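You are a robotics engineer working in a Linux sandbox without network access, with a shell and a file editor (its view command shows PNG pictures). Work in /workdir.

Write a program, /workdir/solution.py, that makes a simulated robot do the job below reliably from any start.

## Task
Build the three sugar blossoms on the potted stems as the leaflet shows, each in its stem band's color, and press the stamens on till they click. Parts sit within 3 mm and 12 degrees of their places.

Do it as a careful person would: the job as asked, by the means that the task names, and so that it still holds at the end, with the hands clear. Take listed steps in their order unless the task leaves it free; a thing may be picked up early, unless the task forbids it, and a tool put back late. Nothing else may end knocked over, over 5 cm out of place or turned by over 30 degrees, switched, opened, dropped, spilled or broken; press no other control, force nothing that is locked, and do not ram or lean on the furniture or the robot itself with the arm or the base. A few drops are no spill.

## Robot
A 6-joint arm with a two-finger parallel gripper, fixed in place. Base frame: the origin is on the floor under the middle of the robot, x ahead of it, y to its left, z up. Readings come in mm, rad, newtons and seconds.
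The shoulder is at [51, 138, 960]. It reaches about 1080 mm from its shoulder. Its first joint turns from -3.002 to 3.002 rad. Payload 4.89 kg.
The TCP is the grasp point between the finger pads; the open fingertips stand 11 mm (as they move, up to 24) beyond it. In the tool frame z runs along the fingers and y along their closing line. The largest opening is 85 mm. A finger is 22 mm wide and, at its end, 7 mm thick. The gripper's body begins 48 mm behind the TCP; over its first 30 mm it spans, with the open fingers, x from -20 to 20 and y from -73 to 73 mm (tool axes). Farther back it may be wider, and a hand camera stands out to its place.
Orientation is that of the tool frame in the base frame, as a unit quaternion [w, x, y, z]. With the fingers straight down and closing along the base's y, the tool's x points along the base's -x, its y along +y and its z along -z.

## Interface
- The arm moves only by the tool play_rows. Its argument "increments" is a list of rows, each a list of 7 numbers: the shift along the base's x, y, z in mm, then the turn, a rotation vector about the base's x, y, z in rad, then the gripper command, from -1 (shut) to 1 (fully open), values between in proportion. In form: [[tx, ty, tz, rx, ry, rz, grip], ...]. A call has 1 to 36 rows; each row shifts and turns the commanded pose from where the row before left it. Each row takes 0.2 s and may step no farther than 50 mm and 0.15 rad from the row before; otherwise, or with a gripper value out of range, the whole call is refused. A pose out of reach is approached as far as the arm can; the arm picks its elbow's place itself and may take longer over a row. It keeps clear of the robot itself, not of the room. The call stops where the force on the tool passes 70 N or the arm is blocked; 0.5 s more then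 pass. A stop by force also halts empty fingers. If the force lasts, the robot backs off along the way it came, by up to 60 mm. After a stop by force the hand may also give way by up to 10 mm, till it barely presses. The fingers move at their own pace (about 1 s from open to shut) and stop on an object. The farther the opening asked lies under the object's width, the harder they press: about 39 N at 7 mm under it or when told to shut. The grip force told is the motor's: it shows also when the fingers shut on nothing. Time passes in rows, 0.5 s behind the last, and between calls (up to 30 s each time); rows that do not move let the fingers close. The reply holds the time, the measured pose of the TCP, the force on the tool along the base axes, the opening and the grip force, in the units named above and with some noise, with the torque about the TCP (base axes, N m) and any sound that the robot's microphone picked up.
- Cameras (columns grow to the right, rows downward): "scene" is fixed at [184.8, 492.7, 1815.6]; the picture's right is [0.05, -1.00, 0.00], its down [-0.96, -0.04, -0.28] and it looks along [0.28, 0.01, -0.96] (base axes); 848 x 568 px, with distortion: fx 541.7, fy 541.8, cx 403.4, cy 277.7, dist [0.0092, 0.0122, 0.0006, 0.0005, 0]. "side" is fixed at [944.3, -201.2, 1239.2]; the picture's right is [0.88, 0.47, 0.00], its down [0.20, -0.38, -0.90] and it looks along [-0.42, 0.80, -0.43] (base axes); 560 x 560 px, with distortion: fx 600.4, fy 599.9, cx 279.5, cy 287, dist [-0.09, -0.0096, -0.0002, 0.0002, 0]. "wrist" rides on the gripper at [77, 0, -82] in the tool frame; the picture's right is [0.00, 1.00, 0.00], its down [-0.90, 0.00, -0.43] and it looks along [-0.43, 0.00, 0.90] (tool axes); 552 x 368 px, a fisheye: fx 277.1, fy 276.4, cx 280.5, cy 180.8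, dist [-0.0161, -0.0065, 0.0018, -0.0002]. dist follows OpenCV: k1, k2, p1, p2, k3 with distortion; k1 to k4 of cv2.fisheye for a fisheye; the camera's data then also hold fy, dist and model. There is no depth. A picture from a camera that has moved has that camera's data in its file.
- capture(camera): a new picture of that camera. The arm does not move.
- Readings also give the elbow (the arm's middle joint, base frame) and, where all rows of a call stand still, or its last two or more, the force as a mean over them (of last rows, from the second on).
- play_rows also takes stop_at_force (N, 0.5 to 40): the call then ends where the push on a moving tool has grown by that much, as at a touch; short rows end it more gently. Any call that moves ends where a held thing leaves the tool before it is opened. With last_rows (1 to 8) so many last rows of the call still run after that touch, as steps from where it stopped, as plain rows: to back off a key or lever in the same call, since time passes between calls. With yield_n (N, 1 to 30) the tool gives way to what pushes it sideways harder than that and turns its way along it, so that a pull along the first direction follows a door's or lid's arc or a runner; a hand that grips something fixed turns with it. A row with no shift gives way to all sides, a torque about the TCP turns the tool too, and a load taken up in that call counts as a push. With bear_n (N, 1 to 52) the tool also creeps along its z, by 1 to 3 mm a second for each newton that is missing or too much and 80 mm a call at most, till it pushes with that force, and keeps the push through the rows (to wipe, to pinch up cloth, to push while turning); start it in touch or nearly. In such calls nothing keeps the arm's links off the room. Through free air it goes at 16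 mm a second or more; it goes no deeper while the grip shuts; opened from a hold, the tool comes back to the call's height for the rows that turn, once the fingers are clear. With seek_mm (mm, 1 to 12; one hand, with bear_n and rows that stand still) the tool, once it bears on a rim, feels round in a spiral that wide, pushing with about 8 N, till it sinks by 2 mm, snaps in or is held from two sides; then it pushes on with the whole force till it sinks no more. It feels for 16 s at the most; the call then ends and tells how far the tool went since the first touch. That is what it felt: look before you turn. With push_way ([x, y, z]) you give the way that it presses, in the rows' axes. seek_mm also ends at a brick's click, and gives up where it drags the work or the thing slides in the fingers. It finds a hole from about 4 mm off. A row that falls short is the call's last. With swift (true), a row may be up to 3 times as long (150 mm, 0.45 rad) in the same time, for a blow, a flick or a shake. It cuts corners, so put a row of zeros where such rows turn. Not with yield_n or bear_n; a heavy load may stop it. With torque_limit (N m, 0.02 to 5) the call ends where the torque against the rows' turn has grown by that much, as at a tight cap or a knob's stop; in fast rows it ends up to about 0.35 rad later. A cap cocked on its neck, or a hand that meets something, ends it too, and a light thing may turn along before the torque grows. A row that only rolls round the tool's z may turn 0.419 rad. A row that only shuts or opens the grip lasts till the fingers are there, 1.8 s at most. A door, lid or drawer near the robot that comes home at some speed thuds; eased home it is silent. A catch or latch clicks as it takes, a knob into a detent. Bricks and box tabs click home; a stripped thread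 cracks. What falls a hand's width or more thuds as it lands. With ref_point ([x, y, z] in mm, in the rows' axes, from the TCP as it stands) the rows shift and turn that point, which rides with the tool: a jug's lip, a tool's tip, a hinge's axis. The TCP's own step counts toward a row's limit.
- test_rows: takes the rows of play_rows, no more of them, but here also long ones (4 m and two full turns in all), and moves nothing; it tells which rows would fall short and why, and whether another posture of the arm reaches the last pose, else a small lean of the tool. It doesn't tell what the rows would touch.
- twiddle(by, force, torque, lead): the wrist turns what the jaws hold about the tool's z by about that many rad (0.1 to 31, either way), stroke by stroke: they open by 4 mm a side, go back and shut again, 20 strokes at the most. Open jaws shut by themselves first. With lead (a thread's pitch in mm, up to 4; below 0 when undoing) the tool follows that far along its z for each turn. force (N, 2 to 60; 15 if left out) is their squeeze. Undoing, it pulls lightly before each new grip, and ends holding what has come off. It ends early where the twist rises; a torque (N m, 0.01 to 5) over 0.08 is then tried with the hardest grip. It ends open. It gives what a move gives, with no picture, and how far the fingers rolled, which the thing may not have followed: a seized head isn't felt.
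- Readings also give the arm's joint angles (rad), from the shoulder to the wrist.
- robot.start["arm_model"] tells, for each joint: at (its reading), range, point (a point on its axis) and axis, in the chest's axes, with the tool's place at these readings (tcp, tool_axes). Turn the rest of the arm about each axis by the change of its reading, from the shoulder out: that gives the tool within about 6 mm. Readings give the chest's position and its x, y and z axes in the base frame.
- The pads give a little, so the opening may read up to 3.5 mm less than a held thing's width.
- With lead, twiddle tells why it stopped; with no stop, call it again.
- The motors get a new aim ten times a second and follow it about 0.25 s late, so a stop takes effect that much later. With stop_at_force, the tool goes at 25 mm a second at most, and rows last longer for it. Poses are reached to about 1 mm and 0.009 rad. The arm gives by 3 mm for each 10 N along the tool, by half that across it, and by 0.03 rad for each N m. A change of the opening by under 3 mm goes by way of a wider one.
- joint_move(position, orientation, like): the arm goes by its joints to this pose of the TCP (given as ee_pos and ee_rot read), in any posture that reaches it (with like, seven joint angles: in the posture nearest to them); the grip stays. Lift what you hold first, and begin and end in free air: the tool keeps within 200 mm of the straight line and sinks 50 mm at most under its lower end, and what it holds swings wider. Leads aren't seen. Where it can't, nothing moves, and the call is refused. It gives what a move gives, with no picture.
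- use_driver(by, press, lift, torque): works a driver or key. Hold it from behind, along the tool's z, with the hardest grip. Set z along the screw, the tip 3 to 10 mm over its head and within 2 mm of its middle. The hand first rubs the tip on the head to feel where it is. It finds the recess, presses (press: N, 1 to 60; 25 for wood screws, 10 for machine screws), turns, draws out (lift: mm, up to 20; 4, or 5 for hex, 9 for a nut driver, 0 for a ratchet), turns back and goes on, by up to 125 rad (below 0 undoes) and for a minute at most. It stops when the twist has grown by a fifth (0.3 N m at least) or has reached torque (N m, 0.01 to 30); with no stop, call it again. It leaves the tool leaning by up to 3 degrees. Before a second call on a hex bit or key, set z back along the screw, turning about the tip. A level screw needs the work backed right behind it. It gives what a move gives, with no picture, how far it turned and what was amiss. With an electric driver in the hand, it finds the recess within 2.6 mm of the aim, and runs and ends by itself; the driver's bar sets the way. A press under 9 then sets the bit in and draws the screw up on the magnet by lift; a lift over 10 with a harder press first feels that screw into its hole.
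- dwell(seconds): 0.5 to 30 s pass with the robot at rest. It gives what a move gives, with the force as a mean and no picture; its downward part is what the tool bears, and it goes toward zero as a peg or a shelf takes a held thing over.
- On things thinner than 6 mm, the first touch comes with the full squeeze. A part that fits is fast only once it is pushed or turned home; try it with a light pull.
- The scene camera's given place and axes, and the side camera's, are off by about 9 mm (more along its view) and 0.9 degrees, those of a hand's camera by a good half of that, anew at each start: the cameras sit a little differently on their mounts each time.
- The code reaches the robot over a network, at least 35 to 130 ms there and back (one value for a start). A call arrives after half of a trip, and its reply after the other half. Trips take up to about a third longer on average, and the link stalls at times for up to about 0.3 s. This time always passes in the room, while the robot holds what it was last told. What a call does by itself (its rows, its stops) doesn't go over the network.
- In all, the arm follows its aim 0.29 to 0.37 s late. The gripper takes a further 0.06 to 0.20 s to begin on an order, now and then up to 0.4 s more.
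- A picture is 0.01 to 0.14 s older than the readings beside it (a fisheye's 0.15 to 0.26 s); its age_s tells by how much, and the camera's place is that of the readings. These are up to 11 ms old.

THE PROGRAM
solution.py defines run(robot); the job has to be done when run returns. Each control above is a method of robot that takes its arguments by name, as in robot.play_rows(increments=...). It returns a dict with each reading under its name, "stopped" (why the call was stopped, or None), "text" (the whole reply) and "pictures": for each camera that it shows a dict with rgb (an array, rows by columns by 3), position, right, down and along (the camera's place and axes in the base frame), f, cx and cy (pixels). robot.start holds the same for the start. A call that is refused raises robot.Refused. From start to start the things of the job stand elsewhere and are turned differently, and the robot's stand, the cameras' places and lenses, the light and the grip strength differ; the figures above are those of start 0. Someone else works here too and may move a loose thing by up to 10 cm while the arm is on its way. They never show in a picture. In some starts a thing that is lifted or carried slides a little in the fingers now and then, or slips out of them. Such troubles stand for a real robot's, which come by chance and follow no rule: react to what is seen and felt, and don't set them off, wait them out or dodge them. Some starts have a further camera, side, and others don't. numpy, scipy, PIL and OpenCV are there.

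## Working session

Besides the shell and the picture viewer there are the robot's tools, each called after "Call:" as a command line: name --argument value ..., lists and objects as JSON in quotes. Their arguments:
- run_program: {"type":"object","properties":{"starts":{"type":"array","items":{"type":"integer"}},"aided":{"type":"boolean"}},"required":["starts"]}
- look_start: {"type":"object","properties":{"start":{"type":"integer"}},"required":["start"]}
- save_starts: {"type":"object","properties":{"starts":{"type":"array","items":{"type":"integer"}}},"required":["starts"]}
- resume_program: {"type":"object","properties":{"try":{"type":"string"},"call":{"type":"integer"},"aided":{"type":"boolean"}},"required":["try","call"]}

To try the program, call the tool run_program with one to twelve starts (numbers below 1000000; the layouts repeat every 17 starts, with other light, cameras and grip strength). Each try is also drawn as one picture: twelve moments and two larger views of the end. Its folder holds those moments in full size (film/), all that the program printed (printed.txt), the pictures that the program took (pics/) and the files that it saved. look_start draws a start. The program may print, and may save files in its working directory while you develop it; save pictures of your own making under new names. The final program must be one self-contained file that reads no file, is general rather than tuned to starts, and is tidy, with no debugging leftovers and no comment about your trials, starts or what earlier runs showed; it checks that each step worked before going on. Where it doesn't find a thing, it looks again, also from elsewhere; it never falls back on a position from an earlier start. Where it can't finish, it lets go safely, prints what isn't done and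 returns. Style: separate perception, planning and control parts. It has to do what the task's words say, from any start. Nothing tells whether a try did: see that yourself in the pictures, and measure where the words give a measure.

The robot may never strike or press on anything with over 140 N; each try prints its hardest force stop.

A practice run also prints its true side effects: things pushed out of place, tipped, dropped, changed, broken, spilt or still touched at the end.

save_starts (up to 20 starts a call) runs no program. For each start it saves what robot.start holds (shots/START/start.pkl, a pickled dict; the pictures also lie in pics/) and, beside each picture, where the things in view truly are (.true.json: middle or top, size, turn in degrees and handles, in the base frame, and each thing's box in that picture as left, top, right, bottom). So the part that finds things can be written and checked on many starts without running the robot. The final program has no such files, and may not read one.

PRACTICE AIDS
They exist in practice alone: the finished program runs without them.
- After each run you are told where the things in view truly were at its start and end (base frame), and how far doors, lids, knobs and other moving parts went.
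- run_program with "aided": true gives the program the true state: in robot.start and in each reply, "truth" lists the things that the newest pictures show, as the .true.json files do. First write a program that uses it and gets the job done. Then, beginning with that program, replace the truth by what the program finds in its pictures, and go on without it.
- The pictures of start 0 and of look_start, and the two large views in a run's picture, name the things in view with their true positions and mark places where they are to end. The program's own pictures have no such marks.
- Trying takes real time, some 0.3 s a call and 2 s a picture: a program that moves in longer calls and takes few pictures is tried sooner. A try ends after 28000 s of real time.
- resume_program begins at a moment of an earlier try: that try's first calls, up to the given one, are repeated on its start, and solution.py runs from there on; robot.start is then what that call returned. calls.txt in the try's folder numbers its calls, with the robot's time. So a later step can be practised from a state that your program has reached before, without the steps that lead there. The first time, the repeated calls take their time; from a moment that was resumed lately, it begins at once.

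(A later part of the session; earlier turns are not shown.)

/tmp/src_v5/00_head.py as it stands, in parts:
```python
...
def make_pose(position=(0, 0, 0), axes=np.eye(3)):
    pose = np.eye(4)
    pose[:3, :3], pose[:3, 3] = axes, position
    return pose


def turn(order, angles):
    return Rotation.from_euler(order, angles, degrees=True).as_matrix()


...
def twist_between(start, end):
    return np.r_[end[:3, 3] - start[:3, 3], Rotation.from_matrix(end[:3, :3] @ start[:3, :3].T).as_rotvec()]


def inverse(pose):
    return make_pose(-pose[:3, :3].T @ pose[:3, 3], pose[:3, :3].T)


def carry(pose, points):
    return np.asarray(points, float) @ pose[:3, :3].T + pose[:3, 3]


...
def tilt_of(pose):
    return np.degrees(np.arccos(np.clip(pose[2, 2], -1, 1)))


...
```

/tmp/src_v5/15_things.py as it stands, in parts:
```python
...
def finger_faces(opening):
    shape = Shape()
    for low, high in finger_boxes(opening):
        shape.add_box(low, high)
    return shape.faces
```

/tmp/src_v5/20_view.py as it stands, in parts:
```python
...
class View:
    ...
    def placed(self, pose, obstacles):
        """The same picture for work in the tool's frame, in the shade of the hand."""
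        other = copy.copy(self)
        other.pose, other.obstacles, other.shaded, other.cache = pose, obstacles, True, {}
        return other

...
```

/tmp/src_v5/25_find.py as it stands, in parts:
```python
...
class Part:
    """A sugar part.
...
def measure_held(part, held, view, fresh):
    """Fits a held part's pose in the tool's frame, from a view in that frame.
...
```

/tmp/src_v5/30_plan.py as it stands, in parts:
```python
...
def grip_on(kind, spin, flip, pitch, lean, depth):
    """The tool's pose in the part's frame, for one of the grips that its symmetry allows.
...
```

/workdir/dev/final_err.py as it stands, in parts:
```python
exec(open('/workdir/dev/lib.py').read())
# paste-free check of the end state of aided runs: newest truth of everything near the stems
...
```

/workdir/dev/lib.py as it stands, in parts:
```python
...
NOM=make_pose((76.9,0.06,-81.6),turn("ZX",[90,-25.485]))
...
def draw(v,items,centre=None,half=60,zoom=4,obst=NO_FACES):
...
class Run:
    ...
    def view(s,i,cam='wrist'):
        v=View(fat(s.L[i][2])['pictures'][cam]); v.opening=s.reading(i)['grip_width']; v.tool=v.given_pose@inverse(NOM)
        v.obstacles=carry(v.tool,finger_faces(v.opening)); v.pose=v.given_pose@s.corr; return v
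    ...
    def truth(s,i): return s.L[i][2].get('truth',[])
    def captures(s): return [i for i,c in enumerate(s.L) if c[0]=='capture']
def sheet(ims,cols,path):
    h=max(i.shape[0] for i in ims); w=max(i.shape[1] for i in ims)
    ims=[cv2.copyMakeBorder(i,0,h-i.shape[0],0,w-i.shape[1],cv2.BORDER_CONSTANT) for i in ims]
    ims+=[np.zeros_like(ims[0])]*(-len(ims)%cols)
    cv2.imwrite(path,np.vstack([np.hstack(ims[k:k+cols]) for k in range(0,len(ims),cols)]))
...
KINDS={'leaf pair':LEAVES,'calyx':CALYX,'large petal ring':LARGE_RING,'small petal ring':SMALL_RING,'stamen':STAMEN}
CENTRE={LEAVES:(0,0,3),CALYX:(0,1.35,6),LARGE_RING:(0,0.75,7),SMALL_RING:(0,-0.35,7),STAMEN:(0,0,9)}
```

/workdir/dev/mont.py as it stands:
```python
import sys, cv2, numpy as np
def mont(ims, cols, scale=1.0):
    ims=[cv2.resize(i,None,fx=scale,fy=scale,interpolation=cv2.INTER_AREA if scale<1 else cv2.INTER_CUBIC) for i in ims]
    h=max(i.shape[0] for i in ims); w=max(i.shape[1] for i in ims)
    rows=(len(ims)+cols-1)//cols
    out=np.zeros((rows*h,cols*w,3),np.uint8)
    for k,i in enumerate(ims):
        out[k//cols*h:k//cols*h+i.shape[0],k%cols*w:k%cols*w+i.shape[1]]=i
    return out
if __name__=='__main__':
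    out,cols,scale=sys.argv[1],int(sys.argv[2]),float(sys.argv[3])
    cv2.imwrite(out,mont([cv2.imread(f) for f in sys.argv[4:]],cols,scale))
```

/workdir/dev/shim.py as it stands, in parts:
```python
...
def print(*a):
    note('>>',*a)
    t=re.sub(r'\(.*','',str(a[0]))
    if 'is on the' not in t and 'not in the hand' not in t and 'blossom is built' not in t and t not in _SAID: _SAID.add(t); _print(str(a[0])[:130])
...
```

```bash
cd /workdir; cat > /tmp/a.py <<'EOF'
exec(open('/workdir/dev/lib.py').read())
R=Run('019_start10')
def br(i):
    im=R.view(i).rgb
    im=(np.clip(im/np.percentile(im,99.5),0,1)**0.7*255).astype(np.uint8)[:,:,::-1].copy()
    cv2.putText(im,str(i),(5,20),0,0.7,(0,255,255),2); return im
caps=R.captures()
pick=[i for i in caps if 1120<i<1140]+[i for i in caps if 283<i<296][:3]
print(pick)
for i in pick:
    v=R.view(i)
    for t in R.truth(i):
        if t['name'] in KINDS and np.linalg.norm(np.array(t['centre'])-v.tool[:3,3])<45: print(i,t['name'],carry(inverse(v.tool),np.array(t['centre'])),t.get('yaw'),{k:t[k] for k in t if k not in('name','centre','yaw','box')})
sheet([br(i) for i in pick],3,'/tmp/s.png')
EOF
python /tmp/a.py
```

```text
[1123, 1127, 1129, 1131, 1138, 285, 287, 289]
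1123 large petal ring [ 2.96 -2.53 17.59] -176.0 {'size': [58.0, 55.0, 14.0], 'tilt': 0, 'foot_top_z': [750.0, 764.0]}
1127 large petal ring [ 3.79 -1.63 16.67] -87.0 {'size': [58.0, 55.0, 14.0], 'tilt': 25, 'foot_top_z': [969.0, 1014.0]}
1129 large petal ring [ 4.25 -1.32 16.69] -87.0 {'size': [58.0, 55.0, 14.0], 'tilt': 25, 'foot_top_z': [969.0, 1014.0]}
1131 large petal ring [ 3.98 -1.06 16.26] -90.0 {'size': [58.0, 55.0, 14.0], 'tilt': 15, 'foot_top_z': [959.0, 992.0]}
1138 large petal ring [ 3.61 -0.94 16.54] -92.0 {'size': [58.0, 55.0, 14.0], 'tilt': 13, 'foot_top_z': [944.0, 974.0]}
285 calyx [-1.63  1.97 17.27] -63.0 {'size': [28.0, 26.0, 12.0], 'tilt': 56, 'foot_top_z': [975.0, 1007.0]}
287 calyx [-1.5   1.64 17.34] -63.0 {'size': [28.0, 26.0, 12.0], 'tilt': 56, 'foot_top_z': [975.0, 1007.0]}
289 calyx [-1.33  1.28 17.13] -117.0 {'size': [28.0, 26.0, 12.0], 'tilt': 59, 'foot_top_z': [974.0, 1008.0]}
```

View /tmp/s.png

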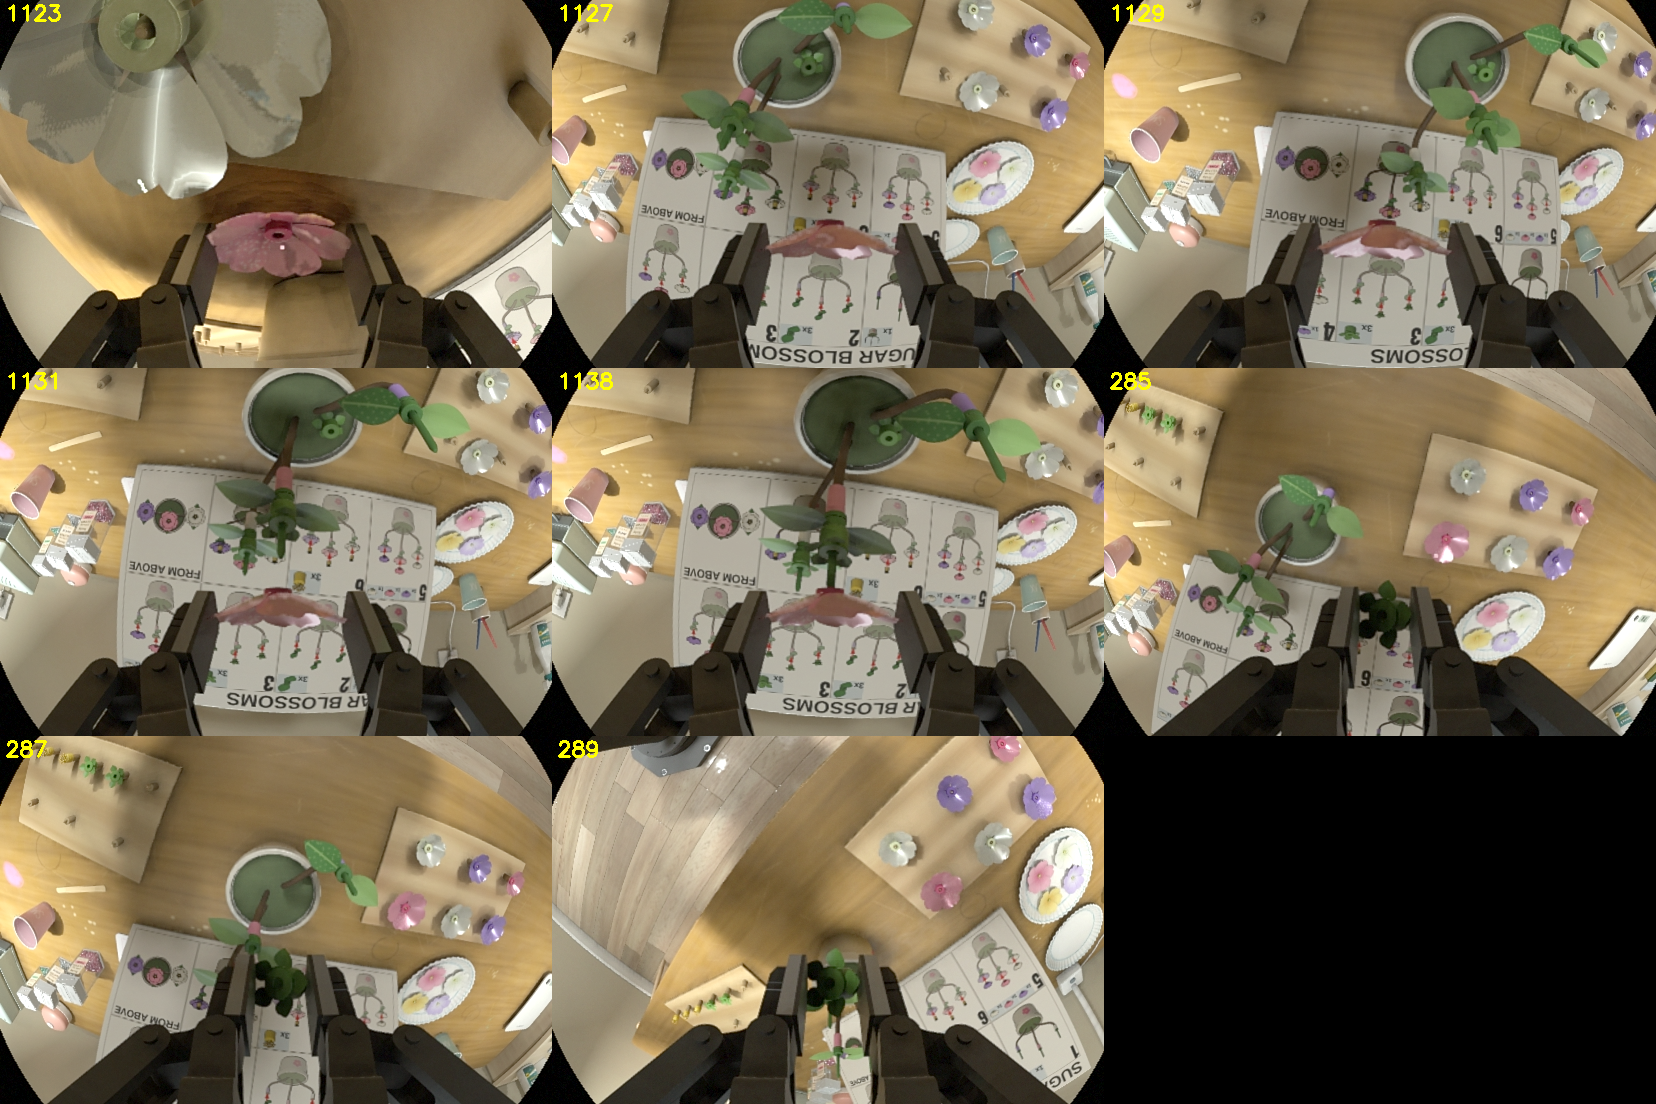

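```bash
cd /workdir; ls runs | sed 's/_.*//' | sort | uniq -c | tr '\n' ' '; echo; grep -h "lowered" runs/01[3-9]*/notes.txt | grep -vc "None$"; grep -h "lowered" runs/01[3-9]*/notes.txt | wc -l; for r in runs/01[3-9]*; do grep -B1 -A9 "lowered.*stopped" $r/notes.txt | grep -E "lowered|>>" | cut -c1-110 | sed "s|^|$(basename $r) |"; done | head -60
cat > /tmp/b.py <<'EOF'
import glob,re,collections,numpy as np
D=collections.defaultdict(list); rot=[]
for f in glob.glob('/workdir/runs/01[3-9]*/notes.txt'):
    for l in open(f):
        m=re.match(r'(\d+) t\d+ held (.*) (True|False) edge ([\d.]+) \[.*?\] \[(.*)\]',l)
        if m:
            D[m[2],m[3]].append(float(m[4])); x=np.array(m[5].split(),float)
            if abs(x[4])>5 or float(m[4])<0.17 : rot.append((f.split('/')[-2],m[1],m[2],m[3],m[4],x))
for k in sorted(D): print(k,len(D[k]),np.percentile(D[k],[0,2,10,50]).round(2))
for r in rot: print(r)
EOF
python /tmp/b.py
```

```text
      1 002       1 003       1 004       1 005       1 006       1 007       1 008       1 009       1 010       8 011      12 012       6 013       4 014       8 015       8 016       6 017       5 018       4 019       1 020       1 021 
6
482
014_start0 309 t580 lowered [ 0.35 -0.43  0.57] [-0.88 -0.28  1.72] stopped in row 15: the force on the tool changed by a
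014_start0 315 t587 >> The green leaf pair is on the purple stem.
014_start3 2999 t6690 lowered [0.01 0.38 1.51] [-0.47 -1.57  2.76] stopped in row 13: the force on the tool changed by as
014_start3 3005 t6696 >> The green calyx is on the pink stem.
015_start104 160 t272 lowered [-0.79 -0.35  1.35] [ 0.45 -0.27  1.92] stopped in row 13: the force on the tool changed by a
015_start104 166 t278 >> The green calyx is on the white stem.
017_start0 211 t506 lowered [-0.   -0.52  0.43] [-0.02  0.31  1.3 ] stopped in row 15: the force on the tool changed by a
017_start0 217 t513 >> The green leaf pair is on the pink stem.
017_start9 266 t380 lowered [-0.06 -0.32 10.37] [-0.1  0.1  0.5] stopped in row 5: the force on the tool changed by as mu
017_start9 274 t388 >> Trying again: the purple large ring is not on its stem.
019_start10 1137 t2537 lowered [ 0.04  0.12 14.45] [0.5 1.8 0.3] stopped in row 4: the force on the tool changed by as muc
019_start10 1145 t2545 >> Trying again: the pink large ring is not on its stem.
('green calyx', 'False') 230 [0.28 0.33 0.36 0.41]
('green calyx', 'True') 143 [0.25 0.26 0.28 0.32]
('green leaf pair', 'False') 230 [0.28 0.33 0.37 0.46]
('green leaf pair', 'True') 142 [0.32 0.33 0.36 0.4 ]
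('pink large ring', 'False') 72 [0.11 0.19 0.32 0.35]
('pink large ring', 'True') 51 [0.06 0.13 0.28 0.32]
('pink small ring', 'False') 67 [0.25 0.26 0.3  0.38]
('pink small ring', 'True') 43 [0.29 0.33 0.35 0.37]
('purple large ring', 'False') 79 [0.27 0.27 0.29 0.35]
('purple large ring', 'True') 44 [0.25 0.28 0.3  0.34]
('purple small ring', 'False') 56 [0.28 0.29 0.3  0.36]
('purple small ring', 'True') 42 [0.15 0.22 0.29 0.4 ]
('white large ring', 'False') 69 [0.22 0.22 0.25 0.28]
('white large ring', 'True') 48 [0.24 0.27 0.32 0.35]
('white small ring', 'False') 69 [0.2  0.22 0.24 0.27]
('white small ring', 'True') 46 [0.23 0.26 0.27 0.32]
('yellow stamen', 'False') 161 [0.16 0.19 0.23 0.32]
('yellow stamen', 'True') 108 [0.21 0.24 0.25 0.32]
('019_start2', '271', 'green calyx', 'False', '0.39', array([-0.12, -0.09, -1.88,  0.7 ,  5.3 ,  0.08]))
('016_start5', '484', 'purple small ring', 'True', '0.15', array([ 0.57, -0.09,  0.01, -0.94, -1.6 , -0.74]))
('017_start11', '469', 'yellow stamen', 'False', '0.16', array([-0.  ,  0.08,  0.35,  0.  ,  0.  ,  0.  ]))
('014_start0', '860', 'pink large ring', 'True', '0.13', array([-0.48,  0.13,  0.02, -0.16,  1.82,  1.27]))
('014_start0', '940', 'pink large ring', 'True', '0.06', array([-0.21,  0.1 ,  0.  ,  0.23,  1.7 , -0.46]))
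('014_start0', '966', 'pink large ring', 'True', '0.14', array([-0.8 ,  0.03,  0.02,  0.88,  1.3 ,  0.06]))
('019_start10', '256', 'green calyx', 'False', '0.28', array([ 1.16,  0.03, -1.84,  0.13, 13.  , -0.68]))
('019_start10', '1129', 'pink large ring', 'False', '0.11', array([ 2.36,  0.21,  5.14, -2.23,  6.16, -0.08]))
('019_start10', '1131', 'pink large ring', 'False', '0.12', array([-0.01,  0.07, -0.04, -1.4 ,  1.58, -0.69]))
```

```bash
cd /workdir; awk '$1>=245 && $1<=276' runs/017_start9/notes.txt | cut -c1-200; cat src/20_view.py | sed -n 95,239p
```

```text
249 t358 held purple large ring False edge 0.39 [0.39 0.39 0.18 0.05 0.27] [ 0.    0.05 -0.02  0.03  0.39  0.35]
249 t358 confirm pot edge 0.18 1037.00 colour 0.59 0.65 [547.91 603.49 750.07] -129.70
251 t361 held purple large ring False edge 0.38 [0.38 0.38 0.14 0.06 0.21] [ 0.05 -0.13 -0.06  0.2  -0.23 -0.26]
251 t361 stays pot 0.09 450.38 [0.   1.25 1.12]
251 t361 >> Trying again: the pot is not where it was.
256 t366 held purple large ring False edge 0.40 [0.4  0.39 0.18 0.05 0.23] [-0.01  0.1   0.02 -0.14  0.36  0.17]
256 t366 confirm pot edge 0.18 1049.38 colour 0.59 0.64 [547.87 603.31 750.05] -129.68
258 t369 held purple large ring False edge 0.39 [0.39 0.39 0.15 0.05 0.18] [ 0.03 -0.12 -0.04  0.12 -0.31 -0.19]
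258 t369 stays pot 0.08 459.21 [0.42 1.94 1.19]
258 t369 spindle 0 edge 0.08 136.15 moved [-0.08 -0.36 -0.09] [0.16 0.18 0.27]
262 t374 probe [ 0.44 -0.62 -2.23] [0.3  0.23 0.01]
263 t375 probe [ 0.44 -0.32 -4.23] [-0.18 -0.09  0.06]
264 t377 probe [ 0.44 -0.32 -4.23] [ 0.15 -0.02  0.1 ]
265 t378 probe [ 0.24 -0.62 -7.23] [0.21 0.26 0.16]
265 t378 lead [0. 0. 0.] Placing(cost=np.float64(0.0001896449107879883), spin=np.float64(72.0), rise=np.float64(0.8))
266 t380 !! play_rows ["stopped in row 5: the force on the tool changed by as much as was asked; the commanded pose now lies on the row's line, as far along as the tool got"] [500.6, 543.5, 948.8] 54.
266 t380 lowered [-0.06 -0.32 10.37] [-0.1  0.1  0.5] stopped in row 5: the force on the tool changed by as much as was asked; the commanded pose now lies on the row's line, as far along as the tool g
267 t380 stays pot 0.09 399.19 [-0.12  0.94  0.8 ]
268 t382 !! play_rows ['heard: thud'] [500.7, 543.5, 948.7] 60.80
272 t386 confirm pot edge 0.14 471.43 colour 0.30 0.54 [548.08 602.73 750.05] -132.42
272 t386 discover pot 0.37 [547.87 605.81 750.05] -146.68
272 t386 confirm pot edge 0.29 394.39 colour 0.53 0.43 [548.94 603.97 750.05] -149.06
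272 t386 part purple large ring edge 0.04 131.45 colour -0.01 1.00 moved [2.77 2.95 0.03] -33.37 [0.02 0.04 0.01 0.02 0.04 0.02]
274 t388 confirm pot edge 0.29 1048.93 colour 0.58 0.76 [548.79 604.27 750.06] -149.04
274 t388 part purple large ring edge 0.03 261.48 colour -0.01 1.00 moved [ 3.21  2.61 -0.  ] -33.32 [0.01 0.03 0.02 0.02 0.03 0.02]
274 t388 >> Trying again: the purple large ring is not on its stem.
            pixels = np.mgrid[2:columns:4, 2:rows:4].T
            points = carry(self.pose, 2000 * self.local_rays(pixels))
            clear = self.shows(self.project(points), 0) & unobstructed(self.eye, points, self.obstacles)
            return cv2.resize(clear.reshape(pixels.shape[:2]).astype(np.float32), (columns, rows))
        return self.cached("clear", make)

    def chroma(self):
        def make():
            tone = np.log(cv2.GaussianBlur(self.rgb, (0, 0), 0.8) + 2)
            return tone[..., ::2] - tone[..., 1:2] - self.cast.astype(np.float32)
        return self.cached("chroma", make)

    def likeness(self, colour):
        """How well each pixel fits a colour class, from 0 to 1."""
        def make():
            if colour == "petal":
                return np.max([self.likeness(name) for name in PETAL_COLOURS], axis=0)
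            mean, spread = np.array(CHROMA[colour], np.float32)
            distance = np.sum(((self.chroma() - mean) / spread) ** 2, axis=-1)
            lit = np.clip(self.rgb.max(axis=-1) / 3 - 1, 0, 1)
            likeness = lit / (1 + (distance / 2) ** 2)
            if self.shaded:
                brightness = cv2.blur(self.rgb.mean(axis=-1), (2, 2)) / np.percentile(self.rgb, 75)
                likeness = np.maximum(likeness, 0.7 * np.clip(2 - 3.3 * brightness, 0, 1).astype(np.float32))
            return likeness
        return self.cached(colour, make)

    def gradients(self):
        """Relative changes of brightness and hue per pixel, along the columns and along the rows."""
        def make():
            sharp = cv2.GaussianBlur(self.rgb, (0, 0), 0.7)
            level = cv2.GaussianBlur(self.rgb, (0, 0), 2.5) + 10
            mix = np.array([[0.33, 0.34, 0.33], [1.3, -1.3, 0.0], [-0.5, -0.5, 1.0]], np.float32)
            return [(cv2.Sobel(sharp, cv2.CV_32F, dx, 1 - dx) / (8 * level)) @ mix.T for dx in (1, 0)]
        return self.cached("gradients", make)


def unobstructed(eye, points, faces, slack=1.0):
    """Which points the eye sees past the triangles."""
    if not len(faces) or not len(points):
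        return np.ones(len(points), bool)
    rays, corners = points - eye, faces - eye
    rays = (rays - slack * unit(rays)).astype(np.float32)
    walls = np.cross(corners, np.roll(corners, -1, axis=1))
    volume = np.sum(walls[:, 0] * corners[:, 2], axis=1)
    walls = (walls / np.where(np.abs(volume) < 1e-6, np.inf, volume)[:, None, None]).astype(np.float32)
    clear = []
    for block in np.array_split(rays, len(rays) * len(faces) // 500000 + 1):
        a, b, c = (block @ walls[:, side].T for side in range(3))
        clear.append(~np.any((a > 0) & (b > 0) & (c > 0) & (a + b + c > 1), axis=1))
    return np.concatenate(clear)


Probes = namedtuple("Probes", "points slopes weights offsets strengths pixels normals")
Fit = namedtuple("Fit", "pose score seen spread")
Freedom = namedtuple("Freedom", "twists search doubt")


def probe_edges(view, shape, pose, obstacles, reach):
    """Looks across each visible piece of the outline for the picture's edges, up to reach pixels off."""
    pieces, colours = shape.outline(carry(inverse(pose), view.eye))
    points, steps, inward = carry(pose, pieces[:, 0]), pieces[:, 1] @ pose[:3, :3].T, pieces[:, 2] @ pose[:3, :3].T
    keep = view.sees(points, np.r_[carry(pose, shape.faces), obstacles])
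    if not keep.any():
        return None
    points, steps, inward, colours = points[keep], steps[keep], inward[keep], colours[keep]
    pixels = view.project(points)
    jacobian = np.stack([view.project(points + 0.01 * axis) - pixels for axis in np.eye(3)], axis=-1) / 0.01
    along = np.einsum("nij,nj->ni", jacobian, steps)
    tangents = unit(along)
    normals = tangents[:, ::-1] * [1, -1]
    depth = np.einsum("ni,nij,nj->n", normals, jacobian, inward)
    normals *= np.where(depth > 0, -1, 1)[:, None]
    weights = np.minimum(np.linalg.norm(along, axis=1) / 2.5, 1)

    grid = np.arange(-reach - 2, reach + 2.1, 0.5)
    lines = pixels[:, None] + grid[:, None] * normals[:, None]
    gx, gy = (sum(sample(image, lines + side * tangents[:, None]) for side in (-0.8, 0.8)) / 2
              for image in view.gradients())
    across = np.linalg.norm(gx * normals[:, :1, None] + gy * normals[:, 1:, None], axis=-1)
    askew = np.linalg.norm(gx * tangents[:, :1, None] + gy * tangents[:, 1:, None], axis=-1)
    hue = np.zeros_like(across)
    for colour in set(colours):
        hue[colours == colour] = sample(view.likeness(colour), lines[colours == colour])

    before, here, after = across[:, 3:-5], across[:, 4:-4], across[:, 5:-3]
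    peak = (here > before) & (here >= after)
    offsets = grid[4:-4] + 0.25 * (before - after) / np.minimum(before - 2 * here + after, -1e-9) * peak
    strengths = (peak * here ** 2 / (here ** 2 + 0.05 ** 2 + 2 * askew[:, 4:-4] ** 2)
                 * (0.12 + 0.88 * hue[:, 1:-7]) * (1 - 0.5 * hue[:, 8:]))
    best = np.argsort(-strengths, axis=1)[:, :5]
    return Probes(points, np.einsum("ni,nij->nj", normals, jacobian), weights, np.take_along_axis(offsets, best, 1),
                  np.take_along_axis(strengths, best, 1), pixels, normals)


def edge_match(probes, moves, width):
    """For outline pieces moved by so many pixels: how well each meets an edge, and where that edge lies."""
    votes = probes.strengths * np.exp(-0.5 * ((probes.offsets - moves[:, None]) / width) ** 2)
    best = np.argmax(votes, axis=1)[:, None]
    return np.take_along_axis(votes, best, 1)[:, 0], np.take_along_axis(probes.offsets, best, 1)[:, 0]


def search_edges(probes, jacobian, search, cost):
    """The move, on a grid within +-search, that lays the most outline on edges."""
    pace = np.percentile(np.abs(jacobian), 90, axis=0) * search
    step = max(0.7, (np.prod(2 * pace[pace > 0.5] + 1) / 12000) ** (1 / max(np.sum(pace > 0.5), 1)))
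    axes = [np.linspace(-s, s, 2 * int(p / step + 0.5) + 1) if p > step / 2 else [0.0] for s, p in zip(search, pace)]
    moves = np.stack(np.meshgrid(*axes), axis=-1).reshape(-1, len(search))
    limit = int(np.abs(probes.offsets).max()) + 4
    grid = np.arange(-limit, limit + 0.1, 0.5)
    table = np.stack([edge_match(probes, np.full(len(jacobian), at), 0.5 + 0.6 * step)[0] for at in grid], axis=1)
    table = (table * probes.weights[:, None]).astype(np.float32)
    index = np.clip((moves @ jacobian.T).astype(np.float32) * 2 + (2 * limit + 0.5), 0, len(grid) - 1).astype(np.int32)
    return moves[np.argmax(table[np.arange(len(table)), index].sum(axis=1) - cost(moves))]


def fit_edges(shape, pose, views, freedom, obstacles=NO_FACES):
    """Moves a shape so that its outline lies on the edges in the views.

    freedom holds the twists that the shape may make (rows; outer axes), how far to search along each
    and how far the first pose is in doubt along each.
    """
    twists, search, doubt = (np.array(item, float) for item in freedom)
    total, size = np.zeros(len(twists)), np.linalg.norm(shape.edges[:, 0], axis=1).max()
    travel = np.linalg.norm(search * (np.linalg.norm(twists[:, :3], axis=1) + size * np.linalg.norm(twists[:, 3:], axis=1)))
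    for wide in (True, False, False):
        found = [probe_edges(view, shape, pose, obstacles,
                             int(np.clip(view.focal[0] * travel / np.linalg.norm(pose[:3, 3] - view.eye), 4, 24))
                             if wide else 3) for view in views]
        if not any(found):
            return Fit(pose, 0.0, 0.0, doubt)
        probes = Probes(*(np.concatenate(field) for field in zip(*filter(None, found))))
        jacobian = np.c_[probes.slopes, np.cross(probes.points - pose[:3, 3], probes.slopes)] @ twists.T
        move = np.zeros(len(twists))
        if wide:
            move = search_edges(probes, jacobian, search, lambda moves: 0.3 * np.sum((moves / doubt) ** 2, axis=1))
        for width in (1.4, 1.0, 1.0) if wide else (1.0, 0.7, 0.7, 0.7):
            votes, offsets = edge_match(probes, jacobian @ move, width)
            weighted = jacobian.T * (probes.weights * votes) / 0.5 ** 2
            information = weighted @ jacobian + np.diag(doubt ** -2)
            move = np.linalg.solve(information, weighted @ offsets - total / doubt ** 2)
        pose, total = twisted(pose, move @ twists), total + move
    seen = probes.weights.sum()
    return Fit(pose, probes.weights @ votes / max(seen, 8), seen, np.sqrt(np.diag(np.linalg.inv(information))))
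```

```bash
cd /workdir; cat > /tmp/a.py <<'EOF'
exec(open('/workdir/dev/lib.py').read())
R=Run('019_start10')
cast=np.array(_re.findall(r'cast \[(.*?)\]',R.notes)[-1].split(),float)
def tv(i):
    v=R.view(i); v.cast=cast; return v.placed(NOM@R.corr,finger_faces(v.opening))
part=Part(LARGE_RING,'pink',None,None)
_n=note; note=lambda *a:None
best=max(((measure_held(part,inverse(grip_on(LARGE_RING,0,f,p,0,d)),tv(1123),True),f,p,d) for f in (0,180) for p in (24,-24) for d in (12,6,3.5)),key=lambda x:x[0].score)
print(best[0].score,best[1:]); held=best[0].pose; print(held)
def turned(held,kind,a):
    c=carry(held,(0,0,kind.level)); return make_pose(c)@make_pose(axes=turn('y',a))@make_pose(-c)@held
ims=[draw(tv(1123),[(part.shape,held)],half=100,zoom=2)]
for i in (1127,1129,1131):
    out=[]
    for a in (-45,-30,-15,0,15,30,45):
        t=time.time(); f=measure_held(part,turned(held,LARGE_RING,a),tv(i),False); out.append((f.score,a,f))
    print(i,[(round(float(s),2),a) for s,a,f in out],time.time()-t)
    f=max(out,key=lambda x:x[0])[2]; print(twist_between(held,f.pose)*[1,1,1,57,57,57], carry(f.pose,CENTRE[LARGE_RING]), tilt_of(R.view(i).tool@f.pose))
    ims.append(draw(tv(i),[(part.shape,f.pose)],half=100,zoom=2))
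sheet(ims,4,'/tmp/s.png')
EOF
python /tmp/a.py
```

```text
0.19394573602222948 (0, 24, 3.5)
[[-0.92  0.03 -0.4   3.2 ]
 [ 0.04  1.   -0.01 -0.88]
 [ 0.39 -0.03 -0.92 27.04]
 [ 0.    0.    0.    1.  ]]
1127 [(0.05, -45), (0.04, -30), (0.06, -15), (0.11, 0), (0.21, 15), (0.2, 30), (0.12, 45)] 0.0744314193725586
[ 2.72  0.23 -1.91 -0.28 19.89 -0.28] [ 1.15 -0.02 20.  ] 22.765854326366043
1129 [(0.06, -45), (0.06, -30), (0.07, -15), (0.1, 0), (0.18, 15), (0.16, 30), (0.12, 45)] 0.07454967498779297
[ 2.69  0.17 -1.95 -0.28 19.93 -0.55] [ 1.11 -0.06 19.97] 22.976841487730653
1131 [(0.04, -45), (0.04, -30), (0.05, -15), (0.12, 0), (0.19, 15), (0.2, 30), (0.11, 45)] 0.07515168190002441
[ 5.17  0.11 -4.12  0.59 30.39  0.23] [ 2.74 -0.09 18.76] 23.0341417580996
```

View /tmp/s.png

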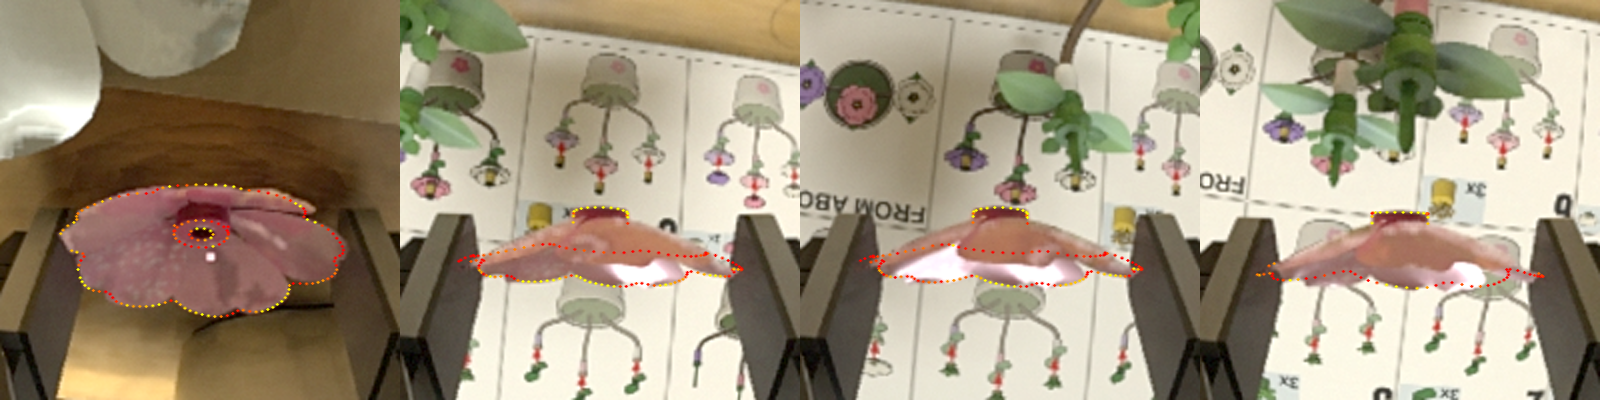

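```bash
cd /workdir; awk '$1>=835 && $1<=925' runs/019_start10/notes.txt | cut -c1-170 | grep -v candidate | head -30; cat > /tmp/a.py <<'EOF'
exec(open('/workdir/dev/lib.py').read())
R=Run('019_start10')
def br(i):
    im=R.view(i).rgb
    im=(np.clip(im/np.percentile(im,99.5),0,1)**0.7*255).astype(np.uint8)[:,:,::-1].copy()
    cv2.putText(im,str(i),(5,20),0,0.7,(0,255,255),2); return im
caps=R.captures()
pick=[i for i in caps if 906<i<923]
print(pick)
for i in pick[:1]+[994,1019]:
    for t in R.truth(i):
        if t['name'].startswith('large'): print(i,t['name'],t['centre'],t['tilt'])
sheet([br(i) for i in pick[-6:]],3,'/tmp/s.png')
EOF
python /tmp/a.py
```

```text
840 t1738 confirm pot edge 0.40 2148.60 colour 0.78 0.99 [511.88 623.74 749.67] -160.76
851 t1761 loose green calyx cover 0.74 edge 0.05 [514.39 644.93 802.61] 25.81 [(40, 0.09), (160, 0.09), (30, 0.09), (20, 0.09), (140, 0.09)]
863 t1790 loose green calyx cover 0.90 edge 0.08 [513.82 632.77 772.72] 132.94 [(130, 0.15), (60, 0.14), (170, 0.12), (160, 0.12), (70, 0.12)]
875 t1817 loose green calyx cover 0.98 edge 0.03 [520.27 617.26 764.07] 45.29 [(160, 0.06), (50, 0.06), (10, 0.06), (170, 0.04), (30, 0.04)]
883 t1839 loose green calyx cover 0.27 edge 0.05 [547.18 651.4  770.84] 32.31 [(30, 0.09), (20, 0.09), (0, 0.06), (120, 0.06), (50, 0.06)]
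883 t1839 >> Left for now: the green calyx was not found.
883 t1839 grip cost 0.18
883 t1839 pick white large ring True yaw -258.17 pitch 0.00 rel 0.00 54.90 66.90
886 t1844 confirm board of petals edge 0.56 423.83 colour 0.89 0.92 [290.11 767.8  749.75] -42.20
888 t1848 part white large ring edge 0.52 241.38 colour 0.85 1.00 moved [ 0.09 -0.11 -0.1 ] 0.19 [0.51 0.51 0.26 0.26 0.26 0.52]
892 t1855 gripped 54.10 8.10 [ 0.02  0.04 -0.09] [ 0.45  0.39 -0.17]
893 t1855 held white large ring True edge 0.41 [0.41] [ 0.32  0.03  0.06 -0.11  0.24  0.16]
895 t1858 INJECT white large ring 1 14
896 t1862 !! play_rows ['heard: thud'] [544.4, 687.5, 1008.7] 60.10
899 t1864 >> Trying again: the white large ring is not in the hand.
901 t1866 confirm pot edge 0.41 515.13 colour 0.84 0.51 [511.6  624.   749.62] -160.83
901 t1866 part white large ring edge 0.04 135.38 colour -0.15 0.96 moved [ 0.62 -0.18  0.01] 30.08 [0.04 0.04 0.04 0.04 0.04 0.04]
903 t1868 confirm pot edge 0.39 1071.81 colour 0.85 0.68 [511.41 624.15 749.67] -160.86
903 t1868 part white large ring edge 0.04 272.33 colour -0.14 1.00 moved [-0.89  0.07 -0.18] 24.58 [0.04 0.04 0.04 0.04 0.04 0.04]
911 t1883 confirm pot edge 0.41 2223.43 colour 0.76 0.94 [511.39 623.78 749.68] -160.81
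911 t1883 confirm board of petals edge 0.37 941.73 colour 0.69 1.00 [290.44 767.8  749.79] -42.18
922 t1920 loose white large ring cover 0.40 edge 0.09 [345.06 790.13 763.01] 84.61 [(90, 0.18), (80, 0.18), (90, 0.17), (70, 0.16), (100, 0.16)]
[907, 909, 911, 914, 918, 922]
907 large petal ring [355.0, 778.0, 767.0] 16
907 large petal ring [366.0, 763.0, 773.0] 165
907 large petal ring [252.0, 859.0, 782.0] 0
994 large petal ring [355.0, 778.0, 767.0] 16
994 large petal ring [366.0, 763.0, 773.0] 165
994 large petal ring [252.0, 859.0, 782.0] 0
1019 large petal ring [355.0, 778.0, 767.0] 16
1019 large petal ring [366.0, 763.0, 773.0] 165
1019 large petal ring [252.0, 859.0, 782.0] 0
```

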